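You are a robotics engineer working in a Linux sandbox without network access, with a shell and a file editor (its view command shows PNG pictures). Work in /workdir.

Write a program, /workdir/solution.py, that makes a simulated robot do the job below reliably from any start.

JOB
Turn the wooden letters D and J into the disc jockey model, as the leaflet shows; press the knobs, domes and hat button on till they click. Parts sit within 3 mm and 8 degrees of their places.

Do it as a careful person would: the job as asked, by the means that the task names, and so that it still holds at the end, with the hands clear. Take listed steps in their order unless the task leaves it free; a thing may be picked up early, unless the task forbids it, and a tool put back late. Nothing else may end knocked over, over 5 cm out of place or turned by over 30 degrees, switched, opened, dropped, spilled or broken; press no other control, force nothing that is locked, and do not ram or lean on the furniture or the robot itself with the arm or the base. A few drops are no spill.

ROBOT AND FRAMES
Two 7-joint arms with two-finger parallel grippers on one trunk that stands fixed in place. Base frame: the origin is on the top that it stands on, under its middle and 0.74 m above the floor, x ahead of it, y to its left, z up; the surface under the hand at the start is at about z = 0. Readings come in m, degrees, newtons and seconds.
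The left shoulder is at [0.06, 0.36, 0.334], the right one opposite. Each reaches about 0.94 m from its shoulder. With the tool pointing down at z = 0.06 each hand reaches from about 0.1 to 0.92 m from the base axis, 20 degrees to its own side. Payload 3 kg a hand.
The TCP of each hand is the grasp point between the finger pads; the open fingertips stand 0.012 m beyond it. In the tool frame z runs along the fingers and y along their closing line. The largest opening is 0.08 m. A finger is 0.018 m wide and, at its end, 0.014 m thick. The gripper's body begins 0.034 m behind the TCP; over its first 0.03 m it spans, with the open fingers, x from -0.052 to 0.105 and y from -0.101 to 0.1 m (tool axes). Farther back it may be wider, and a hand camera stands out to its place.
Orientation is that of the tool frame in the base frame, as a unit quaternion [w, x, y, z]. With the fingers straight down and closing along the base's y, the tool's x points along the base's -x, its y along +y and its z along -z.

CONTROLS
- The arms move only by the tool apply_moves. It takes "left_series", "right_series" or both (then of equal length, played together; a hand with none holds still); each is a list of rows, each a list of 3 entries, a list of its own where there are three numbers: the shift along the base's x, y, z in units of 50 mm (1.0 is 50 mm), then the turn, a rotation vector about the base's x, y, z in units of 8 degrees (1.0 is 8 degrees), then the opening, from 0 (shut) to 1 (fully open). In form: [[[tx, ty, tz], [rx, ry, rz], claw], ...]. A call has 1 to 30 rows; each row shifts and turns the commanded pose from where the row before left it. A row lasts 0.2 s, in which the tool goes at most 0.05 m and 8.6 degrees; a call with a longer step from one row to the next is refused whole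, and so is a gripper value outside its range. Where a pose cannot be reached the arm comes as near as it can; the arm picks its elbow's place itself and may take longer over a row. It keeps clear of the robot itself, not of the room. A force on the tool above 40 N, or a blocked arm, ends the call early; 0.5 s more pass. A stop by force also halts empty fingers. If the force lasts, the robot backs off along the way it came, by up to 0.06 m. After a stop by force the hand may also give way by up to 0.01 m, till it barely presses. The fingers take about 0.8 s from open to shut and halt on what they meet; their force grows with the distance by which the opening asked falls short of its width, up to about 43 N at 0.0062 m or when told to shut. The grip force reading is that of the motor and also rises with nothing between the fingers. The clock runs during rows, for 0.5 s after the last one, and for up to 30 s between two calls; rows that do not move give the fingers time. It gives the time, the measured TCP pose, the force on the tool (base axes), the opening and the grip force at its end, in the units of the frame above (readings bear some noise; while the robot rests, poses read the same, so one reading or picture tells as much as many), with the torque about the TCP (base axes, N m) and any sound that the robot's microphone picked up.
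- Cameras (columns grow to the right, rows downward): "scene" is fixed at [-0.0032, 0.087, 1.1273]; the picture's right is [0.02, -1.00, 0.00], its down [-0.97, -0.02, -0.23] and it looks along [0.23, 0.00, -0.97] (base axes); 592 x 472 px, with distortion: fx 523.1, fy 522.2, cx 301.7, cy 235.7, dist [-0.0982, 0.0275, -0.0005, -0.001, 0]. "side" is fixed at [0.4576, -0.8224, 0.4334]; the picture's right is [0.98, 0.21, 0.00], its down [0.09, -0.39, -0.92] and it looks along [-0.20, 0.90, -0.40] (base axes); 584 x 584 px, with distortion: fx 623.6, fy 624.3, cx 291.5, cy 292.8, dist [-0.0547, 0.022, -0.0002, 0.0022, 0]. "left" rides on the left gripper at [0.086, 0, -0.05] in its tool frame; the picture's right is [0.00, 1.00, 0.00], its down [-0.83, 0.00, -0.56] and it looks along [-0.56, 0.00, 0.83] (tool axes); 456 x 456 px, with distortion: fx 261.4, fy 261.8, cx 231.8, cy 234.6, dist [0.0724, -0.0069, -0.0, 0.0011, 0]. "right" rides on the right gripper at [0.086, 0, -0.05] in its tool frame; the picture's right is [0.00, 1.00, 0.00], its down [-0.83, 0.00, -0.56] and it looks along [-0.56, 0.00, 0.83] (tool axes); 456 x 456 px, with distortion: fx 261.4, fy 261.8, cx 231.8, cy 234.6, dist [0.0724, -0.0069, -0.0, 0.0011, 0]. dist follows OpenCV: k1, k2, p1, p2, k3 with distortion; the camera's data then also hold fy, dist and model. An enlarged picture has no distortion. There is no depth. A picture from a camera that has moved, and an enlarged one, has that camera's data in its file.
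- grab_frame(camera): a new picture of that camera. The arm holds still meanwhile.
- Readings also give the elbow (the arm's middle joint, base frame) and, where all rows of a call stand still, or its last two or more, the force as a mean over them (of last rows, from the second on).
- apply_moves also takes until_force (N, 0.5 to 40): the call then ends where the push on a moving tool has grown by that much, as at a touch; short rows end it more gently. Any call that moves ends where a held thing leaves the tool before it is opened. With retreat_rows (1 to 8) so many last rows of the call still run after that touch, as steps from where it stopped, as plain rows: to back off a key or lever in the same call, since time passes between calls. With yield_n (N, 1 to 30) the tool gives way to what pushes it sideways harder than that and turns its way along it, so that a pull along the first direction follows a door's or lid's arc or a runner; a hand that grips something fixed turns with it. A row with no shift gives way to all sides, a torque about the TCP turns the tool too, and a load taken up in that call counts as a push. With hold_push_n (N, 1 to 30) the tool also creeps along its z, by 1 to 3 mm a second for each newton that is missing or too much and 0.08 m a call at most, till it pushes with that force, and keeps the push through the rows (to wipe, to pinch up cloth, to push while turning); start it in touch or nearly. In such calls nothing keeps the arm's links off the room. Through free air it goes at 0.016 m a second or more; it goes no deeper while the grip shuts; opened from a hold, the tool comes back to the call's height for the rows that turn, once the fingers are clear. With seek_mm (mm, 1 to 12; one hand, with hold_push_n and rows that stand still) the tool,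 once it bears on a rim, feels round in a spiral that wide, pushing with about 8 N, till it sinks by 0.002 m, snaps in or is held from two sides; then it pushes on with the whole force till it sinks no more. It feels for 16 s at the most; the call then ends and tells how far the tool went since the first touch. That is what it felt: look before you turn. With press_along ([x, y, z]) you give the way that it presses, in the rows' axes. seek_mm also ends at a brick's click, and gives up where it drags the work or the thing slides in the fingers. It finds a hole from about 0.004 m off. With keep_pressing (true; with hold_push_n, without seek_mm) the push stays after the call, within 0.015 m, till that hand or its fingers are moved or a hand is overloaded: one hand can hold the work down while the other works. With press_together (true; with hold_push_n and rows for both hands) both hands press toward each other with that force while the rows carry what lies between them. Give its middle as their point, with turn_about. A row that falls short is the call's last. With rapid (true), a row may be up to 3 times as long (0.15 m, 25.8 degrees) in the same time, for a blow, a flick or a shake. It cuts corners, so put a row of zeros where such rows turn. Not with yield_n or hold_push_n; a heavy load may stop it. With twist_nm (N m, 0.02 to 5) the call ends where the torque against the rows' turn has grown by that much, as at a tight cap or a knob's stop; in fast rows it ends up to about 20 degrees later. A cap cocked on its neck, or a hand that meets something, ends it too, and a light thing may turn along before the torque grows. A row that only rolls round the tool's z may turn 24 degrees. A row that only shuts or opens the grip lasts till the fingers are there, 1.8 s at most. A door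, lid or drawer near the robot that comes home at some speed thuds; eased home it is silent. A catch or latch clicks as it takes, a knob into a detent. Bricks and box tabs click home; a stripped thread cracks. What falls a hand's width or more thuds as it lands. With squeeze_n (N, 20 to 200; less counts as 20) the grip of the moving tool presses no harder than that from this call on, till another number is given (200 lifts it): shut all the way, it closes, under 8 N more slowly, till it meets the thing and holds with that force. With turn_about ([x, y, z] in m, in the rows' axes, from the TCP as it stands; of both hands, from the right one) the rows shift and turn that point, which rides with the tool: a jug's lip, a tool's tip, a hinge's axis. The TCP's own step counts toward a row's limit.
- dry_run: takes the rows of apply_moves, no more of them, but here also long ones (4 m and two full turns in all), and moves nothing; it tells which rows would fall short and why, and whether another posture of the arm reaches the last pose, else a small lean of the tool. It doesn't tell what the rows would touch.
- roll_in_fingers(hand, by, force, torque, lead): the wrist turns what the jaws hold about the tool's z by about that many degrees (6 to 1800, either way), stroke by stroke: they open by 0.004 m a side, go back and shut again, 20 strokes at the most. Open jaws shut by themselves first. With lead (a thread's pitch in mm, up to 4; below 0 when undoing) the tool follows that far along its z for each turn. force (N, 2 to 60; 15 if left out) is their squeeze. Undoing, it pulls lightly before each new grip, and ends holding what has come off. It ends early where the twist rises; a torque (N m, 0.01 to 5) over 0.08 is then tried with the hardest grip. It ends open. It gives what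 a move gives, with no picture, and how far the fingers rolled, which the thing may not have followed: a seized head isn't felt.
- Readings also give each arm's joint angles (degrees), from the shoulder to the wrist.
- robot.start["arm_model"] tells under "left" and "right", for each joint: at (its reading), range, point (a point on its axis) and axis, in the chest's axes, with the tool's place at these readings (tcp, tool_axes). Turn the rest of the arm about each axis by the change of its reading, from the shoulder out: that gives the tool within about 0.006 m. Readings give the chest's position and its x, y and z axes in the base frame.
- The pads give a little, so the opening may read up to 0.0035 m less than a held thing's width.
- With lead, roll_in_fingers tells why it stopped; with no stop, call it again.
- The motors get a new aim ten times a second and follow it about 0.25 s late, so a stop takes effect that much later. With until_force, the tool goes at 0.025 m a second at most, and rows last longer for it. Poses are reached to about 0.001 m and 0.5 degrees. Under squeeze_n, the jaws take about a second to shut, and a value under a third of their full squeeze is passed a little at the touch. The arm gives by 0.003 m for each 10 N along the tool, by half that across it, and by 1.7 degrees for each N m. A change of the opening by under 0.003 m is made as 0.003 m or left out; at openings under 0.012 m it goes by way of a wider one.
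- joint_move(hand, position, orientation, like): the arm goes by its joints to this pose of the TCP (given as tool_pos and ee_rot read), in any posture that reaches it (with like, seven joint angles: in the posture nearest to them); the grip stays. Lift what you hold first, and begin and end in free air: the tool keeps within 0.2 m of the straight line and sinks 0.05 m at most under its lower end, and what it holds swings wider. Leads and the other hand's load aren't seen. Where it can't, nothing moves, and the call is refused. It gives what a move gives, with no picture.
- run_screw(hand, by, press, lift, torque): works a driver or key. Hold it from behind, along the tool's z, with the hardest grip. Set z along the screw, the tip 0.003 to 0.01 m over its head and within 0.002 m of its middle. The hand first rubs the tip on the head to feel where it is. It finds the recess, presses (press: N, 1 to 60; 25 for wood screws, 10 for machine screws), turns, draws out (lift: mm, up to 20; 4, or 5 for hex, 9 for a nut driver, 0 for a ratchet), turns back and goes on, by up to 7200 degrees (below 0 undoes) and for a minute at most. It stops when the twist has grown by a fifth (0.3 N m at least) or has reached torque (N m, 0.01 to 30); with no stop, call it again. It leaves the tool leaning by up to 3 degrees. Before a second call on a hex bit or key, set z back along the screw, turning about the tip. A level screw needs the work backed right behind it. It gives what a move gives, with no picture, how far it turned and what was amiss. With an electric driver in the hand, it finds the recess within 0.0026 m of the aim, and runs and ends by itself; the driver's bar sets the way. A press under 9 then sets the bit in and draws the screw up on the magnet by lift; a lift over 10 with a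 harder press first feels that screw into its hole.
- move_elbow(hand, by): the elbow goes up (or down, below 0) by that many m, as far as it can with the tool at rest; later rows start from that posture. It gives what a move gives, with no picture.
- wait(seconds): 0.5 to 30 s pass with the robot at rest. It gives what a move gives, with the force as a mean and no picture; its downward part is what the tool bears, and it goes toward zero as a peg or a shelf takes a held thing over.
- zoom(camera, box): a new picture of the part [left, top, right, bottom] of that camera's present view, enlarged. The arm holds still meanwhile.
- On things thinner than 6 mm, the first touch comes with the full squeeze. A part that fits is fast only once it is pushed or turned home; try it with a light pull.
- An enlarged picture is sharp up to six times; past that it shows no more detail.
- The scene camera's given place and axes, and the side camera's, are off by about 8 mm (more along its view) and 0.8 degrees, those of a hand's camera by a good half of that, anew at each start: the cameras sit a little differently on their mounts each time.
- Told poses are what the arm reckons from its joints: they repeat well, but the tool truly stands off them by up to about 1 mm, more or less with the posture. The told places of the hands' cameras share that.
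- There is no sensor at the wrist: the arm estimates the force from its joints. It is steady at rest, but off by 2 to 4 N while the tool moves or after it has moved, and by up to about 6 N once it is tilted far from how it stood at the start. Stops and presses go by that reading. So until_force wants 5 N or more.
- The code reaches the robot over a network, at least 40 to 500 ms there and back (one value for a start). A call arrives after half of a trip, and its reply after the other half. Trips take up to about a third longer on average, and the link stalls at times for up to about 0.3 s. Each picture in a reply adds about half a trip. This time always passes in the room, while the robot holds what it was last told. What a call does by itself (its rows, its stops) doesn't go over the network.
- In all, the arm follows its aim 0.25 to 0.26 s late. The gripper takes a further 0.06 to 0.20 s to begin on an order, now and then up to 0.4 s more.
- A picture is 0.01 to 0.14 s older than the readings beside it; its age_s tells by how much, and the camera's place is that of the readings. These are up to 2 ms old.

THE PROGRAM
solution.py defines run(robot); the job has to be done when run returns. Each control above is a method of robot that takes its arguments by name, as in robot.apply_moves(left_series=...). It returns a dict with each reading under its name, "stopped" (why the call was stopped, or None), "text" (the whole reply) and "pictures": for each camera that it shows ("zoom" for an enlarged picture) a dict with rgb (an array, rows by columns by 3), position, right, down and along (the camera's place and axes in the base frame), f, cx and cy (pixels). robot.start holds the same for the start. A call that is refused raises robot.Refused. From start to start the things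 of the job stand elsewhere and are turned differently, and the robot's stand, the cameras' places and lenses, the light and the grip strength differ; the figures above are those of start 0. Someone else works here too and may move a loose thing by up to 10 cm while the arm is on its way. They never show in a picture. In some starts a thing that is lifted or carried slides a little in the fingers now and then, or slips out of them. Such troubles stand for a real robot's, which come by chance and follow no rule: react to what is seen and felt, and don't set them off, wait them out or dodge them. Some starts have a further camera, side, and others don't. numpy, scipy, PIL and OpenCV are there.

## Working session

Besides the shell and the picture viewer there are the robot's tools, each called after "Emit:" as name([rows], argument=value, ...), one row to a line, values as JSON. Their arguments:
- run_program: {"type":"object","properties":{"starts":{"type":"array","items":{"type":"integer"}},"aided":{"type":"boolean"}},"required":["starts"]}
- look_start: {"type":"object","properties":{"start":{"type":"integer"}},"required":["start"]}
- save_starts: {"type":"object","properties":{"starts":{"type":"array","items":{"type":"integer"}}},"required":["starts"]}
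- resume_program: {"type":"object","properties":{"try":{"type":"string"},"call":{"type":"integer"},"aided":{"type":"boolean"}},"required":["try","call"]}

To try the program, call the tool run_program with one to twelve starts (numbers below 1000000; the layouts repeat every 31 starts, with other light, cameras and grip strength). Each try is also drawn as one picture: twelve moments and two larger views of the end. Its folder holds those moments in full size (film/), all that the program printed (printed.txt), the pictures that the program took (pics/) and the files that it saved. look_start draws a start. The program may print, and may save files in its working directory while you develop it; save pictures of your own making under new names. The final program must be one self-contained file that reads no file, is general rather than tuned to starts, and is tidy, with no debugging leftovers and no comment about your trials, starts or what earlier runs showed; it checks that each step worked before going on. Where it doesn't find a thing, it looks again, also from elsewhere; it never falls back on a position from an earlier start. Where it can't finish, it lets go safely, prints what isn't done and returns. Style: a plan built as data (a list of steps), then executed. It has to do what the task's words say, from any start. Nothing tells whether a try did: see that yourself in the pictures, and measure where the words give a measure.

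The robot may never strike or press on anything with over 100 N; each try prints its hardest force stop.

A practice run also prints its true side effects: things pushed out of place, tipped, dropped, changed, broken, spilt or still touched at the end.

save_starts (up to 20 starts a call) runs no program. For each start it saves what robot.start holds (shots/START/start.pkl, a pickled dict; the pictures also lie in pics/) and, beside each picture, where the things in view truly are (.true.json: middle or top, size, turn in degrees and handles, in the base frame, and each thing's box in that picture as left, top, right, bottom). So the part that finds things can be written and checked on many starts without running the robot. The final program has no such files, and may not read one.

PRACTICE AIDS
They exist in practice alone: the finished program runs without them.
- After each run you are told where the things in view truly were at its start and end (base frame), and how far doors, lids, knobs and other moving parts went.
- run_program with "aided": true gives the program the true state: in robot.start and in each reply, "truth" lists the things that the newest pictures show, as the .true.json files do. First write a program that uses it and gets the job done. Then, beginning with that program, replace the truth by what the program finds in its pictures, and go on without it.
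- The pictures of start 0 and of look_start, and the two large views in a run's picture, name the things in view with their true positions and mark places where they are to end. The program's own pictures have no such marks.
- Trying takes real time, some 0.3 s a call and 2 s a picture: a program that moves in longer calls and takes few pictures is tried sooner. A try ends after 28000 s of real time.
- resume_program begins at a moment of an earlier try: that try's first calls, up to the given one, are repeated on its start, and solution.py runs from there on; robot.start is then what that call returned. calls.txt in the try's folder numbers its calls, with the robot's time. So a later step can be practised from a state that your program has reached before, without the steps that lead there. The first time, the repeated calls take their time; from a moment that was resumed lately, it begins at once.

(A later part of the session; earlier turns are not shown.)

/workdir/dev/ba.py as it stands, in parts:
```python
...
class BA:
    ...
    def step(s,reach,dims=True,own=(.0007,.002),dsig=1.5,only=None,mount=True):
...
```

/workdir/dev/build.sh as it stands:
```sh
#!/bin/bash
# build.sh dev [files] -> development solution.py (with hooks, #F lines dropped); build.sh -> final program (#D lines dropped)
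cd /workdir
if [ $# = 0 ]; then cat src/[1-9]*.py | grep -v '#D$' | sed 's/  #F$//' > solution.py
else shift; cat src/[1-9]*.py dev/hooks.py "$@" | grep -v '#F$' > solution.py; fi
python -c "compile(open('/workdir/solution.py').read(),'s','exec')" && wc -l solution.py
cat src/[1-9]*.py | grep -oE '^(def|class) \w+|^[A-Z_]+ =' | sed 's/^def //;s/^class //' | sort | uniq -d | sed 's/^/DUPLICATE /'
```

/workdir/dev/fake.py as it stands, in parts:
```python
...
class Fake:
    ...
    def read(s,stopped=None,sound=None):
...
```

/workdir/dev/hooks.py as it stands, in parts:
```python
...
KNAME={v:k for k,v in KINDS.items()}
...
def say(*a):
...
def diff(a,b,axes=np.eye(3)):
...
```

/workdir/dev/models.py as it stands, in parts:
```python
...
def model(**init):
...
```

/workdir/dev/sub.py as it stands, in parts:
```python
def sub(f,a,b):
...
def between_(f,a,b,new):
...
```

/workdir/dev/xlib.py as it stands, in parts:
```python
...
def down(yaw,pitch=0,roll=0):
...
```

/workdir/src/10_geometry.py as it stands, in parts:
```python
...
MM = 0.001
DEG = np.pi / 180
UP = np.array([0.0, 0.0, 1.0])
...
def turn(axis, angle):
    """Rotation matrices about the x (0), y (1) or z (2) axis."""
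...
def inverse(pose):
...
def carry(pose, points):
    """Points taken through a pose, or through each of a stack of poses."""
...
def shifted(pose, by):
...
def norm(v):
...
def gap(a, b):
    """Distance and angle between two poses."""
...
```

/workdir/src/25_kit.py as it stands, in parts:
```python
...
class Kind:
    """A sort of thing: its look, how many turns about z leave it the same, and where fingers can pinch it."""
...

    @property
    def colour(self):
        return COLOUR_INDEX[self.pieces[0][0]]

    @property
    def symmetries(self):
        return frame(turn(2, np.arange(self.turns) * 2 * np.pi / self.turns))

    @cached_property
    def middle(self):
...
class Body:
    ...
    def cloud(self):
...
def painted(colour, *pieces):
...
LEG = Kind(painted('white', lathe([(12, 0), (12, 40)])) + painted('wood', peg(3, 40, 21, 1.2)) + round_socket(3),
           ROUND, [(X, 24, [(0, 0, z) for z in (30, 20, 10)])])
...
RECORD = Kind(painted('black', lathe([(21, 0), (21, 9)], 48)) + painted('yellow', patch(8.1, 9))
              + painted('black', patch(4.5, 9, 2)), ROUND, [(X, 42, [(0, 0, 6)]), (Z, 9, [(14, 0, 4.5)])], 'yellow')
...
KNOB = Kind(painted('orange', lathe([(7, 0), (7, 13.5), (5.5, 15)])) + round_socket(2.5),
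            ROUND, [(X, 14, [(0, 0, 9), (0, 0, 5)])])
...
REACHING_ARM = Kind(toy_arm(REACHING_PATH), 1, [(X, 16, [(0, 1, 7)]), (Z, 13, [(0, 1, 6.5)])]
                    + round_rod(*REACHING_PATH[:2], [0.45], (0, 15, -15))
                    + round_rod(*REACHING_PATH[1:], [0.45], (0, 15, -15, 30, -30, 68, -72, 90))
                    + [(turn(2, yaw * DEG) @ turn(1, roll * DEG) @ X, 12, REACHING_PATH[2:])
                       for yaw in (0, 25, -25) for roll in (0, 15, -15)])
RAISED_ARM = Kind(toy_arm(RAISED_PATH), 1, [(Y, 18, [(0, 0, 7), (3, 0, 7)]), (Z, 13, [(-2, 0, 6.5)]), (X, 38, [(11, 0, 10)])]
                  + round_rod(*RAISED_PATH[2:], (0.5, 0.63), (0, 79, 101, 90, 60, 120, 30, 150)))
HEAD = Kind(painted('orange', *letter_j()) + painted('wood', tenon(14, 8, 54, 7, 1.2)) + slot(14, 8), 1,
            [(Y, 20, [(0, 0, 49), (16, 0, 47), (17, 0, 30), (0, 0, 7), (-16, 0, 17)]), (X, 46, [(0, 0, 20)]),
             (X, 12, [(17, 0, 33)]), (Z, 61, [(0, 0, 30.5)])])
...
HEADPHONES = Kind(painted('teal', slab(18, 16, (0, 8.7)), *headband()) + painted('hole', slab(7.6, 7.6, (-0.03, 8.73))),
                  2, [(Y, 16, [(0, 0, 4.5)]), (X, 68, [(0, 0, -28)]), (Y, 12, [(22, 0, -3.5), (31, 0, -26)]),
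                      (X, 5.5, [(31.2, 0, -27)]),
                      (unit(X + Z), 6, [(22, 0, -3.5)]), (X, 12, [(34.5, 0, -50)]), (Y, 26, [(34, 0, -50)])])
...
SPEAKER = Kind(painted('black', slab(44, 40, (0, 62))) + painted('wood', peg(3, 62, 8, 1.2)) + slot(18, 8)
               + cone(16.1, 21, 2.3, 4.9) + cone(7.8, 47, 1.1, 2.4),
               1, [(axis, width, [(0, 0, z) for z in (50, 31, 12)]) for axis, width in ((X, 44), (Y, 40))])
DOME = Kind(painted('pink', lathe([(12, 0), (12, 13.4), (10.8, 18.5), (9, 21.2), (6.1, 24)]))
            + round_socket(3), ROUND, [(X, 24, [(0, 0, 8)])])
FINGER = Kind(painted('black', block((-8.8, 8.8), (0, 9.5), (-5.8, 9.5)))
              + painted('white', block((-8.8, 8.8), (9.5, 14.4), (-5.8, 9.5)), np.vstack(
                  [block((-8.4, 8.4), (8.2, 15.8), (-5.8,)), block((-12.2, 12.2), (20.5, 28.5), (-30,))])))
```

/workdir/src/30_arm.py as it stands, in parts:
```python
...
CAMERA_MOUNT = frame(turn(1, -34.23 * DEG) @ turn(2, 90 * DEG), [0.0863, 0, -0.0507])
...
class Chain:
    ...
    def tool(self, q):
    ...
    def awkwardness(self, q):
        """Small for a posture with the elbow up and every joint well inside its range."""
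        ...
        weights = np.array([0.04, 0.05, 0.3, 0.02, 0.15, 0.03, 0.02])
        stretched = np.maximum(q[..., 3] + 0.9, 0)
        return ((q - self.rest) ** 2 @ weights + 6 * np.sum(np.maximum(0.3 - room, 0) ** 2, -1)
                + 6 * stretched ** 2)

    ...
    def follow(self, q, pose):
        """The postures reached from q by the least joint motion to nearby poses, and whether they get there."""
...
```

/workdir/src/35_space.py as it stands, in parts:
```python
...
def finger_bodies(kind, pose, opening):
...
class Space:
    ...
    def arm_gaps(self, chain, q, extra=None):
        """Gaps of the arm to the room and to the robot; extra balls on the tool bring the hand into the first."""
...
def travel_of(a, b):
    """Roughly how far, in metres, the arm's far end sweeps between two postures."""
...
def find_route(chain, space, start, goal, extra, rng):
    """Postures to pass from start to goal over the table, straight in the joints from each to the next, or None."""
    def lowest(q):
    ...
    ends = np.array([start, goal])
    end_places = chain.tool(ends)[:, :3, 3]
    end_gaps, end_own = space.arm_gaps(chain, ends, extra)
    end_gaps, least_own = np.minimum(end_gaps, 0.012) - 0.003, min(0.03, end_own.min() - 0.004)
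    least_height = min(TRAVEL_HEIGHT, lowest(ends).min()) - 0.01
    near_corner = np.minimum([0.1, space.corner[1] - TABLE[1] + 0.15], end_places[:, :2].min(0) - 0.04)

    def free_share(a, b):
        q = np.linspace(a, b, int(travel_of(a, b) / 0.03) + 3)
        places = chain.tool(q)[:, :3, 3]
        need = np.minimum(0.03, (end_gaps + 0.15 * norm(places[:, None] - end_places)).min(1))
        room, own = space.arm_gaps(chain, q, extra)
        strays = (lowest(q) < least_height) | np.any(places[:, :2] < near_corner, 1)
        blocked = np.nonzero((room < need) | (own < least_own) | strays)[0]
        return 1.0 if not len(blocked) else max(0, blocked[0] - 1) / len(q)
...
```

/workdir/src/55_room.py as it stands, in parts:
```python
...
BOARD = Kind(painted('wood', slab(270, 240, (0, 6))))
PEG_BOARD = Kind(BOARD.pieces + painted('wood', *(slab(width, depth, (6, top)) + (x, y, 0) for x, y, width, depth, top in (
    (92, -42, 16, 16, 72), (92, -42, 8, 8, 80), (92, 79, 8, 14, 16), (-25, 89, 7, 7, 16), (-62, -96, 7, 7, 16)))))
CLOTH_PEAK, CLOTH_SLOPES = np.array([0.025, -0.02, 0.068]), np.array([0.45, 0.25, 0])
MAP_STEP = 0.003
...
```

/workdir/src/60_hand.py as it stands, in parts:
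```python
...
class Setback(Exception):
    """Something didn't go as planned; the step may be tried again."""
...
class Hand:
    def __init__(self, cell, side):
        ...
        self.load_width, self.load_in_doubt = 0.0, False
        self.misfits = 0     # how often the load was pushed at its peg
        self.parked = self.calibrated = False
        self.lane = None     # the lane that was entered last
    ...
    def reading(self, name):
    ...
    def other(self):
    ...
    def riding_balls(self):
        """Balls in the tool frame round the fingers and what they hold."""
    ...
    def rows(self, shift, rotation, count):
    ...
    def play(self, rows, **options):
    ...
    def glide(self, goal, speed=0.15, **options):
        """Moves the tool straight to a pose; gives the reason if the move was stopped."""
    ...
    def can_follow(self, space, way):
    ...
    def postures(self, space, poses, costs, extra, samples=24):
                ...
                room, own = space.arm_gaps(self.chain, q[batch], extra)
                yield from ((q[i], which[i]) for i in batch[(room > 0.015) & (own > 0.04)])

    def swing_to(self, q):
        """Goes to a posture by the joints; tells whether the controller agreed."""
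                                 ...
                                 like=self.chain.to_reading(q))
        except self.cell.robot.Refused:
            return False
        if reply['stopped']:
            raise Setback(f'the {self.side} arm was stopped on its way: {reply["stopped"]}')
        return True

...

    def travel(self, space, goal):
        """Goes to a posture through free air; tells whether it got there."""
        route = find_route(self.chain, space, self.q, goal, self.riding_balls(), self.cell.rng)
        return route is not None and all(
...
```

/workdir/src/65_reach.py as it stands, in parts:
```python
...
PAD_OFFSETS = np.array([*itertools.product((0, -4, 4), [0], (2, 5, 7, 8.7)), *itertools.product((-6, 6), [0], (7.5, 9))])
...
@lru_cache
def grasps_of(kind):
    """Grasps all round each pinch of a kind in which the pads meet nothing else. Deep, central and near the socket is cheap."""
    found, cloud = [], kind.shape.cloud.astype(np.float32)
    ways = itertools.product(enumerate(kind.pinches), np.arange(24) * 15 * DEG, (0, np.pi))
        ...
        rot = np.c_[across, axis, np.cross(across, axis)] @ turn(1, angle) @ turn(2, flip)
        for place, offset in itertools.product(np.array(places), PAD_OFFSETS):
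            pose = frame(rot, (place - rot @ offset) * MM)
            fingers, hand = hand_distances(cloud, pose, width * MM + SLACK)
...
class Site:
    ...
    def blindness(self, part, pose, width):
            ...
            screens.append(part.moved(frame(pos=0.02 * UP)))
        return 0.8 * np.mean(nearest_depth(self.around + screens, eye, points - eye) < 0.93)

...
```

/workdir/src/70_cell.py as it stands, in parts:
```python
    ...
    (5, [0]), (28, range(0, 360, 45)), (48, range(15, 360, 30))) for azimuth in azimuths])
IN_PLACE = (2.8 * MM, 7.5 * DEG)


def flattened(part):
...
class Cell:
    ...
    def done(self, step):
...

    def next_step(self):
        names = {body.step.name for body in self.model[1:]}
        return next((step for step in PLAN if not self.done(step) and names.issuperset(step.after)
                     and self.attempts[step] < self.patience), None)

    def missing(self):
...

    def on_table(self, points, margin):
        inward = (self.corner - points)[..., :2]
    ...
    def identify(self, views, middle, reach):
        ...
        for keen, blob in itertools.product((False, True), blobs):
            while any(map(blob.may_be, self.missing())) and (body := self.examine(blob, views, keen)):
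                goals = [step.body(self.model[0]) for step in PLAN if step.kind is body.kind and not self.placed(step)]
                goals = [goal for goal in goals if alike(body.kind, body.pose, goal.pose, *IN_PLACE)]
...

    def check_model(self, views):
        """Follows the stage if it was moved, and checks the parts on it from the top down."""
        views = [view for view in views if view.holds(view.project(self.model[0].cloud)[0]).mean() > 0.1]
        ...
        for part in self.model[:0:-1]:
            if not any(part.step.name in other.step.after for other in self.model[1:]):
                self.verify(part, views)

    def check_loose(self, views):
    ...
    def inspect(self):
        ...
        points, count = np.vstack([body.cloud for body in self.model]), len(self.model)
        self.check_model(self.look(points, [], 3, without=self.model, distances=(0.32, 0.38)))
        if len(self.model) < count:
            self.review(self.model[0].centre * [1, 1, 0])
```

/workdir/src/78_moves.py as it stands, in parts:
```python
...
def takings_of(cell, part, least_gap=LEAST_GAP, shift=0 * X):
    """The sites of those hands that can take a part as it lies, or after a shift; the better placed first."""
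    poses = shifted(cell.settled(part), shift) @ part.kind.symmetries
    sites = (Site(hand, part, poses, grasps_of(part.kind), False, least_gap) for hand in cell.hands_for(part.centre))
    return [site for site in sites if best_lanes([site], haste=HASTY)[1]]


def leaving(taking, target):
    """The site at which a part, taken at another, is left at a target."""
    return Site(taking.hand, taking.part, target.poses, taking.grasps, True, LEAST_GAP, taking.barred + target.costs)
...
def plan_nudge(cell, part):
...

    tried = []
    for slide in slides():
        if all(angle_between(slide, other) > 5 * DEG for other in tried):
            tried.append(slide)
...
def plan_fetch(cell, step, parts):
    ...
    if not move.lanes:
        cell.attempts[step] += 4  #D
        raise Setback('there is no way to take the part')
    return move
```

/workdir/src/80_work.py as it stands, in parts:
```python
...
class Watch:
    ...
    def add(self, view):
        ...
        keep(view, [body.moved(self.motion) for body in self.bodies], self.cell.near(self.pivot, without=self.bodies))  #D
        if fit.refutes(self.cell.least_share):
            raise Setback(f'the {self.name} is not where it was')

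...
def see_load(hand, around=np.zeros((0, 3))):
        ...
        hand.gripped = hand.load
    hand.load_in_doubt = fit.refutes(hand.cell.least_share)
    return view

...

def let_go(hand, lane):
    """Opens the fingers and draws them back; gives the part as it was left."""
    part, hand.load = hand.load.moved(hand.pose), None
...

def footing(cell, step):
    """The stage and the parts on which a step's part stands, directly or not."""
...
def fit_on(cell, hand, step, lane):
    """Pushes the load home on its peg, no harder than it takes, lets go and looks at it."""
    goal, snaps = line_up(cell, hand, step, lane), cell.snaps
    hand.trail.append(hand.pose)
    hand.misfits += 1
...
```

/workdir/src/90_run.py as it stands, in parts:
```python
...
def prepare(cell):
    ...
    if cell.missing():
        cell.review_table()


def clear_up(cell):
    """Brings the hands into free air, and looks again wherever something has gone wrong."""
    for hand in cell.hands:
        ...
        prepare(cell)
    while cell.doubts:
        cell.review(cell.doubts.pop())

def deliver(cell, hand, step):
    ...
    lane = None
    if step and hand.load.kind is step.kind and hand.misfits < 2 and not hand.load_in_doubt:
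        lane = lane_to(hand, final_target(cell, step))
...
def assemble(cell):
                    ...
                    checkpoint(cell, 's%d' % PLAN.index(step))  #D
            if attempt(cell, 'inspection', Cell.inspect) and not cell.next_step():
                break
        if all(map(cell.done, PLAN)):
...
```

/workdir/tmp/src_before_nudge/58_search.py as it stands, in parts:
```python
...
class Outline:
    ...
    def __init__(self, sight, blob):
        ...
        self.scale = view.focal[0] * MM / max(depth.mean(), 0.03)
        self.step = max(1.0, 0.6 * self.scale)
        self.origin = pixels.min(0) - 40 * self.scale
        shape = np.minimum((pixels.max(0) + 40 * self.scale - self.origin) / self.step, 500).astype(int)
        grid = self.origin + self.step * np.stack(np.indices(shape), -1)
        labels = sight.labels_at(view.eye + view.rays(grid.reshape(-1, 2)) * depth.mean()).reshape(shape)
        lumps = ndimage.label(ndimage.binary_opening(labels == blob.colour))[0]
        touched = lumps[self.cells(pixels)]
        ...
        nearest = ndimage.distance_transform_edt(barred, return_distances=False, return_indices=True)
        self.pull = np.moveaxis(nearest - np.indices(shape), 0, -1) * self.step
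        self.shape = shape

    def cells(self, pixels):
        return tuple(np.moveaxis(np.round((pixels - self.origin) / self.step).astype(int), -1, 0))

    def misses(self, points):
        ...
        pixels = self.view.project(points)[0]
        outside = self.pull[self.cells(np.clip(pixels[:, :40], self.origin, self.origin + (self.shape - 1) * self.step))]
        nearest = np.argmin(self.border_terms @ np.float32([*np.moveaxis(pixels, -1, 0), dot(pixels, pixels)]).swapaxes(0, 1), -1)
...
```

```bash
cd /workdir && cp -r src /tmp/src_036 && cat dev/sub.py && cat > /tmp/ed.py <<'E'
from sub import *
# --- outline grid
sub('58_search','''        self.step = max(1.0, 0.6 * self.scale)
        self.origin = pixels.min(0) - 40 * self.scale
        shape = np.minimum((pixels.max(0) + 40 * self.scale - self.origin) / self.step, 500).astype(int)
''','''        self.origin = pixels.min(0) - 40 * self.scale
        extent = pixels.max(0) + 40 * self.scale - self.origin
        self.step = max(1.0, 0.6 * self.scale, extent.max() / 500)
        self.shape = shape = np.maximum(extent / self.step, 1).astype(int)
''')
sub('58_search','''        self.pull = np.moveaxis(nearest - np.indices(shape), 0, -1) * self.step
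        self.shape = shape
''','''        self.pull = np.moveaxis(nearest - np.indices(shape), 0, -1) * self.step
''')
sub('58_search','''        return tuple(np.moveaxis(np.round((pixels - self.origin) / self.step).astype(int), -1, 0))
''','''        return tuple(np.moveaxis(np.round((pixels - self.origin) / self.step).clip(0, self.shape - 1).astype(int), -1, 0))
''')
sub('58_search','''self.pull[self.cells(np.clip(pixels[:, :40], self.origin, self.origin + (self.shape - 1) * self.step))]''','''self.pull[self.cells(pixels[:, :40])]''')
# --- holders
sub('55_room','''PEG_BOARD = Kind(BOARD.pieces + painted('wood', *(slab(width, depth, (6, top)) + (x, y, 0) for x, y, width, depth, top in (
    (92, -42, 16, 16, 72), (92, -42, 8, 8, 80), (92, 79, 8, 14, 16), (-25, 89, 7, 7, 16), (-62, -96, 7, 7, 16)))))
''','''HOLDERS = np.array([  # the pegs on the right board: x, y, width, depth, top
    (92, -42, 16, 16, 72), (92, -42, 8, 8, 80), (92, 79, 8, 14, 16), (-25, 89, 7, 7, 16), (-62, -96, 7, 7, 16)])
PEG_BOARD = Kind(BOARD.pieces + painted('wood', *(slab(width, depth, (6, top)) + (x, y, 0)
                                                  for x, y, width, depth, top in HOLDERS)))
''')
sub('70_cell','''    def on_table(self, points, margin):''','''    def on_holder(self, part):
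        """Whether a part sits on one of the right board's pegs."""
        pose = inverse(self.furniture[-1].pose) @ part.pose
        return pose[2, 2] > 0.95 and norm(HOLDERS[:, :2] * MM - pose[:2, 3]).min() < 9 * MM

    def on_table(self, points, margin):''')
sub('65_reach','''def grasps_of(kind):
    """Grasps all round each pinch of a kind in which the pads meet nothing else. Deep, central and near the socket is cheap."""
''','''def grasps_of(kind, lever=np.inf):
    """Grasps all round each pinch of a kind, up to a lever from its socket's axis, in which the pads meet nothing else.

    Deep, central and near the socket is cheap.
    """
''')
sub('65_reach','''        for place, offset in itertools.product(np.array(places), PAD_OFFSETS):
''','''        for place, offset in itertools.product([p for p in np.array(places) if norm(p[:2]) * MM < lever], PAD_OFFSETS):
''')
sub('78_moves','''    """The sites of those hands that can take a part as it lies, or after a shift; the better placed first."""
    poses = shifted(cell.settled(part), shift) @ part.kind.symmetries
    sites = (Site(hand, part, poses, grasps_of(part.kind), False, least_gap) for hand in cell.hands_for(part.centre))
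''','''    """The sites of those hands that can take a part as it lies, or after a shift; the better placed first.

    A part on a holder is taken over its socket, since it binds on the peg if it is lifted by one end.
    """
    poses = shifted(cell.settled(part), shift) @ part.kind.symmetries
    grasps = grasps_of(part.kind, 6 * MM) if cell.on_holder(part) and least_gap > 0 else grasps_of(part.kind)
    sites = (Site(hand, part, poses, grasps, False, least_gap) for hand in cell.hands_for(part.centre))
''')
sub('78_moves','''    tried = []
    for slide in slides():
''','''    tried = []
    for slide in () if cell.on_holder(part) else slides():
''')
sub('78_moves','''        cell.attempts[step] += 4  #D
''','''        cell.attempts[step] += 2
''')
# --- postures and routes
sub('30_arm','''        stretched = np.maximum(q[..., 3] + 0.9, 0)
        return ((q - self.rest) ** 2 @ weights + 6 * np.sum(np.maximum(0.3 - room, 0) ** 2, -1)
                + 6 * stretched ** 2)''','''        stretched, wrist_straight = np.maximum(q[..., 3] + 0.9, 0), np.maximum(q[..., 5] - 2.9, 0)
        return ((q - self.rest) ** 2 @ weights + 6 * np.sum(np.maximum(0.3 - room, 0) ** 2, -1)
                + 6 * stretched ** 2 + 2.5 * wrist_straight)''')
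sub('35_space','''    end_places = chain.tool(ends)[:, :3, 3]
    end_gaps, end_own = space.arm_gaps(chain, ends, extra)
    end_gaps, least_own = np.minimum(end_gaps, 0.012) - 0.003, min(0.03, end_own.min() - 0.004)
''','''    end_poses = chain.tool(ends)
    end_gaps, end_own = space.arm_gaps(chain, ends, extra)
    end_gaps, least_own = np.minimum(end_gaps, 0.022) - 0.003, min(0.03, end_own.min() - 0.004)
''')
sub('35_space','''end_places[:, :2].min(0) - 0.04)''','''end_poses[:, :2, 3].min(0) - 0.04)''')
sub('35_space','''        places = chain.tool(q)[:, :3, 3]
        need = np.minimum(0.03, (end_gaps + 0.15 * norm(places[:, None] - end_places)).min(1))
        room, own = space.arm_gaps(chain, q, extra)
        strays = (lowest(q) < least_height) | np.any(places[:, :2] < near_corner, 1)
''','''        poses = chain.tool(q)
        distances, angles = gap(poses[:, None], end_poses)
        need = np.minimum(0.032, (end_gaps + 0.15 * distances + 0.02 * angles).min(1))
        room, own = space.arm_gaps(chain, q, extra)
        strays = (lowest(q) < least_height) | np.any(poses[:, :2, 3] < near_corner, 1)
''')
sub('60_hand','''batch[(room > 0.015) & (own > 0.04)]''','''batch[(room > 0.025) & (own > 0.04)]''')
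sub('60_hand','''        self.misfits = 0     # how often the load was pushed at its peg
''','''        self.misfits = 0     # how often the load was brought to its peg
        self.refused = 0     # how many joint moves in a row the controller has turned down
''')
sub('60_hand','''        except self.cell.robot.Refused:
            return False
        if reply['stopped']:''','''        except self.cell.robot.Refused:
            self.refused += 1
            return False
        self.refused = 0
        if reply['stopped']:''')
sub('60_hand','''    def travel(self, space, goal):
        """Goes to a posture through free air; tells whether it got there."""
''','''    def work_loose(self, space):
        """Leaves a posture from which the controller turns everything down, for an easier one close by."""
        start, riders = self.q, self.riding_balls()
        motions = self.cell.rng.normal([0, 0, 0.05, 0, 0, 0], [0.05, 0.05, 0.03, 0.3, 0.3, 0.3], (100, 6))
        q, fine = self.chain.follow(np.tile(start, (100, 1)), nudged(self.pose, motions, self.pose[:3, 3]))
        room, own = space.arm_gaps(self.chain, q, riders)
        usable = fine & (room > 0.03) & (travel_of(start, q) < 0.8)
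        costs = self.chain.awkwardness(q) - 20 * np.minimum(own, 0.08)
        for goal in q[usable][np.argsort(costs[usable])[:8]]:
            if len(find_route(self.chain, space, start, goal, riders, self.cell.rng) or ()) == 1:
                way = list(self.chain.tool(np.linspace(start, goal, 5)[1:]))
                if self.swing_to(goal) or (self.can_follow(space, way) and not any(self.glide(pose, 0.08) for pose in way)):
                    break
        say('   worked loose', self.side, start.round(2), self.q.round(2))  #D
        self.refused = 0

    def travel(self, space, goal):
        """Goes to a posture through free air; tells whether it got there."""
        if self.refused > 4:
            self.work_loose(space)
''')
# --- watch, wiggle
sub('80_work','''        if fit.refutes(self.cell.least_share):
            raise Setback(f'the {self.name}''','''        if fit.refutes(0.72 * self.cell.least_share):
            raise Setback(f'the {self.name}''')
sub('80_work','''def footing(cell, step):''','''def wiggle(hand):
    """Leans on the load and stirs it by a millimetre, so that it slips off the bevel of its peg."""
    sinking = -GENTLE_FORCE / STIFFNESS * UP
    aim, ring = hand.pose[:3, 3] + sinking, turn(2, np.arange(12) * 60 * DEG) @ (1.2 * MM * X)
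    shifts = np.diff([0 * X, sinking, *(sinking + ring), sinking], axis=0)
    if not hand.play([row for shift in shifts for row in hand.rows(shift, np.zeros(3), 2)])['stopped']:
        say('   wiggle', ((hand.pose[:3, 3] - aim) / MM).round(2), hand.reading('contact_force'))  #D
        hand.play(hand.rows(hand.pose[:3, 3] - aim, np.zeros(3), 2))


def footing(cell, step):''')
between_('80_work','''    goal, snaps = line_up(cell, hand, step, lane), cell.snaps
''','''    let_go(hand, lane)
    cell.model.append''','''    def push_on(force):
        return push(hand, shifted(hand.pose, (goal[2, 3] - hand.pose[2, 3]) * UP), force)

    hand.misfits += 1
    goal, snaps = line_up(cell, hand, step, lane), cell.snaps
    hand.trail.append(hand.pose)
    on_peg = step.depth * MM - HOME if step.clicks else max(HOME, 0.3 * step.depth * MM)
    short = push(hand, goal, GENTLE_FORCE)
    for force in (GENTLE_FORCE, FIRM_FORCE):
        if short > on_peg:
            wiggle(hand)
            short = push_on(force)
    if short > on_peg:
        raise Setback('the part does not go home')
    if step.clicks and cell.snaps == snaps:
        push_on(FIRM_FORCE)
''')
sub('90_run','hand.misfits < 2','hand.misfits < 3')
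E
PYTHONPATH=dev python /tmp/ed.py; sed -n '/^def fit_on/,/^def press_home/p' src/80_work.py; sed -n '/^def gap/,/^$/p;/^def nudged/,/^$/p' src/10_geometry.py
```

```text
def sub(f,a,b):
    s=open(f).read();assert s.count(a)==1,(f,a,s.count(a));open(f,'w').write(s.replace(a,b))
def between_(f,a,b,new):
    s=open(f).read();i=s.index(a);j=s.index(b,i) if b else len(s);open(f,'w').write(s[:i]+new+s[j:])
def fit_on(cell, hand, step, lane):
    """Pushes the load home on its peg, no harder than it takes, lets go and looks at it."""
    goal, snaps = line_up(cell, hand, step, lane), cell.snaps
    hand.trail.append(hand.pose)
    hand.misfits += 1
    short = push(hand, goal, GENTLE_FORCE)
    if short > HOME or (step.clicks and cell.snaps == snaps):
        short = push(hand, shifted(hand.pose, (goal[2, 3] - hand.pose[2, 3]) * UP), FIRM_FORCE)
    on_peg = step.depth * MM - HOME if step.clicks else HOME
    if short > on_peg:
        hand.play(hand.rows(np.zeros(3), np.zeros(3), 3), hold_push_n=12, press_along=[0, 0, -1], seek_mm=3)
        short = hand.pose[2, 3] - goal[2, 3]
        say('   seek', diff(goal, hand.pose), sounds(cell))  #D
    if short > on_peg:
        raise Setback('the part does not go home')
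    let_go(hand, lane)
    cell.model.append(step.body(cell.model[0]))
    cell.clicked[step] = cell.snaps > snaps
    view = hand.zoom_on(cell.model[-1].cloud, 0.02)
    hand.back_out()
    if not cell.verify(cell.model[-1], [view]):
        raise Setback('the part does not sit as it should')


def press_home(cell, step):
def gap(a, b):
    """Distance and angle between two poses."""
    cosine = (np.sum(a[..., :3, :3] * b[..., :3, :3], (-1, -2)) - 1) / 2
    return norm(a[..., :3, 3] - b[..., :3, 3]), np.arccos(np.clip(cosine, -1, 1))
Traceback (most recent call last):
  File "/tmp/ed.py", line 3, in <module>
    sub('58_search','''        self.step = max(1.0, 0.6 * self.scale)
    ~~~^^^^^^^^^^^^^^^^^^^^^^^^^^^^^^^^^^^^^^^^^^^^^^^^^^^^^^^^^^^^^^
  File "/workdir/dev/sub.py", line 2, in sub
    s=open(f).read();assert s.count(a)==1,(f,a,s.count(a));open(f,'w').write(s.replace(a,b))
      ~~~~^^^
FileNotFoundError: [Errno 2] No such file or directory: '58_search'
```

```bash
cd /workdir && cat > dev/sub.py <<'E'
def path(f): return f if '/' in f else '/workdir/src/%s.py'%f
def sub(f,a,b):
    f=path(f);s=open(f).read();assert s.count(a)==1,(f,a,s.count(a));open(f,'w').write(s.replace(a,b))
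def between_(f,a,b,new):
    f=path(f);s=open(f).read();i=s.index(a);j=s.index(b,i) if b else len(s);open(f,'w').write(s[:i]+new+s[j:])
E
PYTHONPATH=dev python /tmp/ed.py; sed -n '/^def fit_on/,/^def press_home/p' src/80_work.py; sed -n '/^def nudged/,/^def /p' src/10_geometry.py; cat tmp/p1.py; cat dev/off.py
```

```text
def fit_on(cell, hand, step, lane):
    """Pushes the load home on its peg, no harder than it takes, lets go and looks at it."""
    def push_on(force):
        return push(hand, shifted(hand.pose, (goal[2, 3] - hand.pose[2, 3]) * UP), force)

    hand.misfits += 1
    goal, snaps = line_up(cell, hand, step, lane), cell.snaps
    hand.trail.append(hand.pose)
    on_peg = step.depth * MM - HOME if step.clicks else max(HOME, 0.3 * step.depth * MM)
    short = push(hand, goal, GENTLE_FORCE)
    for force in (GENTLE_FORCE, FIRM_FORCE):
        if short > on_peg:
            wiggle(hand)
            short = push_on(force)
    if short > on_peg:
        raise Setback('the part does not go home')
    if step.clicks and cell.snaps == snaps:
        push_on(FIRM_FORCE)
    let_go(hand, lane)
    cell.model.append(step.body(cell.model[0]))
    cell.clicked[step] = cell.snaps > snaps
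    view = hand.zoom_on(cell.model[-1].cloud, 0.02)
    hand.back_out()
    if not cell.verify(cell.model[-1], [view]):
        raise Setback('the part does not sit as it should')


def press_home(cell, step):
import sys;sys.path.insert(0,'/workdir/dev')
from off import *
def lean(p): return np.arccos(np.clip(-p[2,2],-1,1))/DEG
def stock(s):
    cps=sorted([f for f in glob.glob('/workdir/runs/*/cp_stock.pkl') if int(f.split('start')[1].split('/')[0])%31==s]) if s<31 else sorted(glob.glob(f'/workdir/runs/*_start{s}/cp_stock.pkl'))
    for f in cps[::-1]:
        c=restore(None,f)
        if c.model:
            c.cloth=heaped(c.cloth) if c.cloth[:,2].max()<.046 else c.cloth;return c
    d=undump(sorted(glob.glob(f'/workdir/runs/*_start{s}/stock.pkl'))[-1]);c=Cell(types.SimpleNamespace(start=start(s)));c.corner=d['corner']
    c.loose,c.model,c.furniture,c.cloth=d['loose'],d['model'],d['furniture'],heaped(d['cloth']);c.doubt=.012
    return c
def show(m): return 'none' if not m.lanes else '%s %.1f w%.0f %s'%(m.hand.side[0],m.cost,m.lanes[0].width/MM,'/'.join('%.0f'%lean(l.pose) for l in m.lanes))
def toppled(b):
    ups=b.kind.rests[:,2,:3]@b.pose[:3,:3].T;up=ups[ups[:,2].argmax()];c=carry(b.pose,b.kind.middle);fl=CELL[0].floor_under(c[None])[0]
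    return Body(b.kind,shifted(b.kind.standing(rot_onto(up,UP)@b.pose[:3,:3]),[c[0],c[1],fl]))
def upto(c,name):
    for st in PLAN:
        if st.name==name: return st
        P=[b for b in c.loose if b.kind is st.kind]
        if P: c.loose.remove(P[0])
        c.model.append(st.body(c.model[0]))
def sim_step(c,st):
    t0=time.time();txt='';bad=False
    for k in range(8):
        P=[b for b in c.loose if b.kind is st.kind]
        if not P: return 'MISSING',True
        c.attempts[st]=k
        try: r=plan_rescue(c,st);m=r or plan_fetch(c,st,P)
        except Setback: txt+=' NONE '+desc(P[0]);c.loose.remove(P[0]);bad=True;break
        if r: txt+=' | RESCUE'
        c.loose.remove(m.part);sl=m.lanes[0].slide
        if sl.any():
            bad=True;txt+=' | NUDGE %s %s %s'%(desc(m.part),show(m),(sl/MM).round());c.loose.append(m.part.moved(frame(pos=sl-.003*unit(sl))));continue
        txt+=' | '+desc(m.part)+' '+show(m);bad|=m.cost>3.5 or not m.target.final
        if m.target.final: break
        c.stops[st]+=m.part.kind is st.kind
        c.loose.append(toppled(m.lanes[1].part))
    return txt.replace(KNAME[st.kind][:7],'')+' %.0fs'%(time.time()-t0),bad
if __name__=='__main__':
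  for a in sys.argv[1:]:
    s=int(a);c=stock(s);T0=time.time();out=[]
    for st in PLAN:
        txt,bad=sim_step(c,st)
        if bad: out.append('  %s%s'%(st.name,txt))
        c.model.append(st.body(c.model[0]))
    print('layout',s,'%.0fs'%(time.time()-T0));print('\n'.join(out),flush=True)
"""offline helper: from off import *  (all of src + hooks)"""
import sys;sys.path.insert(0,'/workdir/dev')
import load
from load import *
_s=open('/workdir/dev/hooks.py').read().replace("KINDS={k:v for k,v in globals().items() if isinstance(v,Kind)}","")
exec(_s,vars(load))
from load import *
```

```bash
cd /workdir && grep -n -A8 "^def nudged" src/*.py; cat > /tmp/ed.py <<'E'
from sub import *
sub('70_cell','''IN_PLACE = (2.8 * MM, 7.5 * DEG)
''','''IN_PLACE = (2.8 * MM, 7.5 * DEG)
TIME_ALLOWED = 4500  # seconds, after which nothing new is begun
''')
sub('70_cell','''    def next_step(self):
        names = {body.step.name for body in self.model[1:]}
        return next((step for step in PLAN if not self.done(step) and names.issuperset(step.after)
                     and self.attempts[step] < self.patience), None)
''','''    @property
    def in_time(self):
        return self.reply['time'] < TIME_ALLOWED

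    def next_step(self):
        names = {body.step.name for body in self.model[1:]}
        return next((step for step in PLAN if not self.done(step) and names.issuperset(step.after)
                     and self.attempts[step] < self.patience and self.in_time), None)
''')
sub('70_cell','''            while any(map(blob.may_be, self.missing())) and (body := self.examine(blob, views, keen)):
''','''            while self.in_time and any(map(blob.may_be, self.missing())) and (body := self.examine(blob, views, keen)):
''')
sub('70_cell','''    def check_model(self, views):
        """Follows the stage if it was moved, and checks the parts on it from the top down."""''','''    def check_model(self, views, thorough=False):
        """Follows the stage if it was moved, and checks the parts on it from the top down: those in view, or all."""''')
sub('70_cell','''            if not any(part.step.name in other.step.after for other in self.model[1:]):
                self.verify(part, views)
''','''            if (not any(part.step.name in other.step.after for other in self.model[1:])
                    and (thorough or self.sights(views, part.cloud, [part]))):
                self.verify(part, views)
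''')
sub('70_cell','''distances=(0.32, 0.38)))
        if len(self.model) < count:''','''distances=(0.32, 0.38)), thorough=True)
        if len(self.model) < count:''')
sub('90_run','''    while cell.doubts:
''','''    while cell.doubts and cell.in_time:
''')
sub('90_run','''    else:
        cell.review_table()


def attempt''','''    else:
        cell.attempts[step] += 4
        cell.review_table()


def attempt''')
sub('90_run','''            if attempt(cell, 'inspection', Cell.inspect) and not cell.next_step():
''','''            if not cell.in_time or attempt(cell, 'inspection', Cell.inspect) and not cell.next_step():
''')
E
PYTHONPATH=dev python /tmp/ed.py
cat > tmp/b1.py <<'E'
import sys;sys.path.insert(0,'/workdir/tmp')
from p1 import *
def hidden(lane):
    part=lane.part;pose=lane.pose
    eye=carry(pose,CAMERA_MOUNT[:3,3]);pts=part.cloud[::len(part.shape.cloud)//40]
    return np.mean(nearest_depth(finger_bodies(FINGER,pose,lane.width),eye,pts-eye)<0.93)
for k in (REACHING_ARM,RAISED_ARM,KNOB,HEAD,HEADPHONES,LEG,SPEAKER,RECORD,DOME):
    g=grasps_of(k);part=Body(k,np.eye(4));idx=np.arange(0,len(g.poses),max(1,len(g.poses)//400))
    h=np.array([hidden(types.SimpleNamespace(part=part,pose=g.poses[i],width=g.widths[i])) for i in idx])
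    for w in np.unique(g.widths): 
        m=g.widths[idx]==w
        if m.any(): print(KNAME[k],w,m.sum(),np.percentile(h[m],[10,50,75,90,100]).round(2),'cost',np.percentile(g.costs[idx][m],[0,50]).round(2))
E
python tmp/b1.py; grep -h -A12 "take REACHIN" runs/036_start35/log.txt | cut -c1-170 | tail -40
```

```text
src/40_edges.py:202:def nudged(pose, motion, pivot):
src/40_edges.py-203-    """A pose after a shift and a turn about a pivot."""
src/40_edges.py-204-    rot = rot_of(motion[..., 3:])
src/40_edges.py-205-    return frame(rot, pivot + motion[..., :3] - (rot @ pivot[..., None])[..., 0]) @ pose
src/40_edges.py-206-
src/40_edges.py-207-
src/40_edges.py-208-def level(motion, pivot):
src/40_edges.py-209-    """A motion without its tilt about a pivot."""
src/40_edges.py-210-    return nudged(np.eye(4), np.r_[carry(motion, pivot) - pivot, 0, 0, vector_of(motion[:3, :3])[2]], pivot)
REACHING_ARM 0.01 182 [0.   0.02 0.07 0.24 0.46] cost [0.42 1.36]
REACHING_ARM 0.012 174 [0.   0.   0.07 0.34 0.66] cost [1.14 1.62]
REACHING_ARM 0.013000000000000001 38 [0. 0. 0. 0. 0.] cost [0.34 0.34]
REACHING_ARM 0.016 31 [0.   0.   0.12 0.32 0.37] cost [0.03 0.22]
RAISED_ARM 0.01 293 [0.   0.02 0.19 0.4  0.52] cost [0.43 0.94]
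RAISED_ARM 0.013000000000000001 27 [0.   0.   0.19 0.2  0.26] cost [0.08 0.45]
RAISED_ARM 0.018000000000000002 61 [0. 0. 0. 0. 0.] cost [0.02 0.39]
RAISED_ARM 0.038 37 [0. 0. 0. 0. 0.] cost [0.23 0.51]
KNOB 0.014 512 [0. 0. 0. 0. 0.] cost [0.02 0.35]
HEAD 0.012 6 [0.11 0.21 0.26 0.28 0.29] cost [0.59 0.67]
HEAD 0.02 261 [0. 0. 0. 0. 0.] cost [0.02 0.41]
HEAD 0.046 66 [0. 0. 0. 0. 0.] cost [0.06 0.43]
HEAD 0.061 77 [0. 0. 0. 0. 0.] cost [0.14 0.33]
HEADPHONES 0.006 3 [0.19 0.27 0.28 0.29 0.29] cost [0.44 0.52]
HEADPHONES 0.012 230 [0.   0.   0.05 0.17 0.29] cost [0.36 0.91]
HEADPHONES 0.016 85 [0.   0.   0.   0.   0.02] cost [0.02 0.39]
HEADPHONES 0.026000000000000002 85 [0. 0. 0. 0. 0.] cost [0.66 1.04]
HEADPHONES 0.068 43 [0.   0.   0.02 0.02 0.05] cost [0.24 0.53]
LEG 0.024 416 [0. 0. 0. 0. 0.] cost [0.02 0.39]
SPEAKER 0.04 202 [0. 0. 0. 0. 0.] cost [0.06 0.43]
SPEAKER 0.044 213 [0. 0. 0. 0. 0.] cost [0.02 0.39]
RECORD 0.009000000000000001 250 [0. 0. 0. 0. 0.] cost [0.22 0.6 ]
RECORD 0.042 256 [0. 0. 0. 0. 0.] cost [0.02 0.35]
DOME 0.024 768 [0. 0. 0. 0. 0.] cost [0.02 0.35]
[1034|1653| 332|530] take REACHIN(253,-456,12.3)y168 right cost 5.93 w 12 lean 15 15 
[1070|1674| 332|536]    dry every row is in reach 1.5334519529284079 [-0.8   0.09  0.06 -2.73 -2.67  3.64  0.61]
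[1070|1674| 332|537]    watch [0.56 0.27 0.31] mm [ 0.1 -0.  -0.2] deg share 0.98 last 0.98 of 142 sd [0.31 0.35 0.51]
[1074|1677| 332|539]    watch [0.56 0.26 0.19] mm [-0.1  0.  -0.2] deg share 0.98 last 0.98 of 132 sd [0.22 0.24 0.3 ]
[1076|1679| 332|540]    stopped right stopped in row 8 (right hand): the force on the tool changed by as much as was asked; the commanded pose now lies on the row's line,
[1076|1679| 332|540] TROUBLE reaching arm Setback('the right hand met something') 
[1076|1679| 332|540] == reaching arm 1
[1081|1681| 332|543] review [ 0.269 -0.431  0.   ]
[1098|1702| 336|551]    examine REACHIN(254,-456,13.1)y168 views 3 share 0.95 colour 0.94 rival 0.25
[1098|1737| 357|551] take REACHIN(254,-456,13.1)y168 right cost 6.84 w 10 lean 30 30 
[1129|1755| 358|555]    dry every row is in reach 1.433469846667693 [-1.88  0.22  0.54 -2.86 -2.34  3.63  0.29]
[1129|1756| 358|556]    watch [0.57 0.43 0.1 ] mm [-0.2  0.2 -0.1] deg share 0.99 last 0.99 of 128 sd [0.36 0.35 0.39]
[1132|1758| 358|558]    watch [0.58 0.33 0.26] mm [-0.   0.1 -0.1] deg share 1.00 last 1.00 of 109 sd [0.25 0.25 0.25]
[1135|1760| 358|560]    watch [0.55 0.24 0.34] mm [-0.   0.1 -0.1] deg share 0.99 last 1.00 of 96 sd [0.2  0.2  0.19]
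[1137|1762| 358|561]    miss [ 0.46 -0.15  0.43] mm [-0.1  0.1 -0. ] deg width 8.8 force 35 [-1.9 -0.3 -0.9]
[1141|1767| 358|564]    load [-0.02  0.05 -0.22] mm [0.3 0.  0.6] deg firm 0.99 slid 0.99 got 0.99 of 92
[1141|1770| 359|564]    refused joint_move it found no way there; nothing moved
[1141|1770| 359|564]    refused joint_move it found no way there; nothing moved
[1141|1771| 359|564]    refused joint_move it found no way there; nothing moved
[1141|1772| 359|564]    refused joint_move it found no way there; nothing moved
[1141|1773| 359|564]    refused joint_move it found no way there; nothing moved
[1141|1773| 359|564]    refused joint_move it found no way there; nothing moved
--
[1900|2943| 607|937] take REACHIN(340,215,12.3)y-1 right cost 3.49 w 12 lean 30 30 
[1910|2950| 607|941]    watch [0.09 0.01 0.29] mm [-0.1  0.1  0.3] deg share 0.98 last 0.98 of 123 sd [0.3  0.64 0.51]
[1914|2953| 607|943]    watch [ 0.01 -0.07  0.22] mm [0.1 0.2 0.3] deg share 0.98 last 0.99 of 110 sd [0.22 0.43 0.29]
[1917|2955| 607|945]    watch [-0.05  0.04  0.14] mm [0.2 0.2 0.3] deg share 0.97 last 0.94 of 41 sd [0.18 0.36 0.21]
[1918|2956| 607|946]    miss [-0.95 -0.02  0.03] mm [0.1 0.2 0.2] deg width 10.0 force 35 [-2.3 -1.5 -1.5]
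[1922|2961| 607|949]    load [-0.1  -0.07 -0.19] mm [ 0.1 -0.2  0.1] deg firm 0.99 slid 0.97 got 0.99 of 14
[1927|2969| 607|953]    load [-0.41 -0.15 -0.18] mm [ 0.1 -0.4  0.1] deg firm 0.96 slid 0.98 got 0.96 of 14
[1927|2970| 607|953]    watch [-0.66 -0.22 -0.07] mm [ 0.  -0.  -0.2] deg share 0.84 last 0.84 of 276 sd [0.67 0.34 0.75]
[1933|2997| 608|955]    load [ 1.41 -0.12  1.45] mm [0.1 2.4 0. ] deg firm 0.89 slid 0.93 got 0.89 of 14
[1933|2997| 608|955]    watch [-0.23 -0.31  0.72] mm [ 0.1 -0.  -0.2] deg share 0.62 last 0.18 of 120 sd [0.58 0.25 0.43]
[1933|2997| 608|955] TROUBLE reaching arm Setback('the model is not where it was') 
[1933|2997| 608|955] == reaching arm 17
[1936|3010| 608|956] review [ 0.31  -0.112  0.   ]
```

```bash
cd /workdir && python - <<'E'
import glob,re,collections,numpy as np
D=collections.defaultdict(list)
for d in sorted(glob.glob('runs/03[036]_start*')):
    k=None
    for l in open(d+'/log.txt'):
        m=re.search(r'\] take (\w+)',l)
        if m:k=m.group(1)
        m=re.search(r'   load .* got (\S+) of (\d+)',l)
        if m: D[k].append((float(m.group(1)),int(m.group(2))))
for k,v in D.items():
    v=np.array(v);print(k,len(v),'len',np.percentile(v[:,1],[0,2,10,50]).round(),'share',np.percentile(v[:,0],[0,2,10,50]).round(2))
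E
```

```text
LEG 214 len [110. 111. 118. 128.] share [0.79 0.83 0.87 0.94]
DESK 109 len [162. 169. 280. 357.] share [0.76 0.9  0.91 0.97]
RECORD 205 len [136. 141. 145. 158.] share [0.83 0.89 0.91 0.95]
MIXER 122 len [104. 137. 178. 198.] share [0.87 0.88 0.95 0.98]
KNOB 218 len [40. 41. 43. 50.] share [0.84 0.89 0.92 0.95]
TROUSER 131 len [140. 141. 167. 241.] share [0.83 0.87 0.93 0.98]
SHIRT 109 len [203. 203. 223. 299.] share [0.8  0.83 0.9  0.96]
REACHIN 105 len [14. 14. 53. 90.] share [0.61 0.76 0.87 0.96]
RAISED_ 138 len [49. 50. 78. 95.] share [0.83 0.89 0.92 0.96]
HEAD 104 len [127. 129. 153. 170.] share [0.87 0.89 0.94 0.98]
HAT 88 len [136. 137. 138. 144.] share [0.85 0.86 0.95 0.98]
HEADPHO 120 len [218. 221. 256. 400.] share [0.78 0.85 0.89 0.95]
SPEAKER 292 len [163. 198. 219. 238.] share [0.93 0.94 0.96 0.98]
DOME 201 len [60. 63. 67. 71.] share [0.75 0.77 0.8  0.85]
BUTTON 119 len [35. 42. 44. 48.] share [0.87 0.88 0.91 0.95]
```

```bash
cd /workdir && cat > /tmp/ed.py <<'E'
from sub import *
sub('65_reach','''        return 0.8 * np.mean(nearest_depth''','''        return (0.8 if self.placing else 2.5) * np.mean(nearest_depth''')
sub('80_work','''    hand.load_in_doubt = fit.refutes(hand.cell.least_share)
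''','''    hand.load_in_doubt = fit.refutes(hand.cell.least_share) or fit.support[0, 1] < 25
''')
E
PYTHONPATH=dev python /tmp/ed.py; dev/build.sh dev; (timeout 550 python tmp/p13.py 036_start45 s9 'reaching arm'; timeout 200 python tmp/p13.py 036_start35 s9 'reaching arm') & (timeout 200 python tmp/p13.py 036_start33 s9 'reaching arm'; timeout 200 python tmp/p13.py 036_start34 s9 'reaching arm';  timeout 200 python tmp/p13.py 033_start59 s9 'reaching arm'); wait
```

```text
3245 solution.py
 | (303,87,8.1)y-62 l 2.6 w10 15/15 7s
 | (205,-286,12.4)y-90 l 5.9 w16 15/15 | (503,-305,6.5)y30 r 1.9 w10 0/0 42s
 | (253,-456,12.3)y168 r 7.5 w10 30/30 42s
 | (255,-335,12.9)y-90 l 6.5 w16 15/15 | (157,-165,6.5)y-30 l 1.8 w10 0/0 45s
 | (205,-288,11.3)y-90 l 7.5 w16 0/0 | (486,-320,6.5)y90 r 1.6 w10 0/0 26s
```

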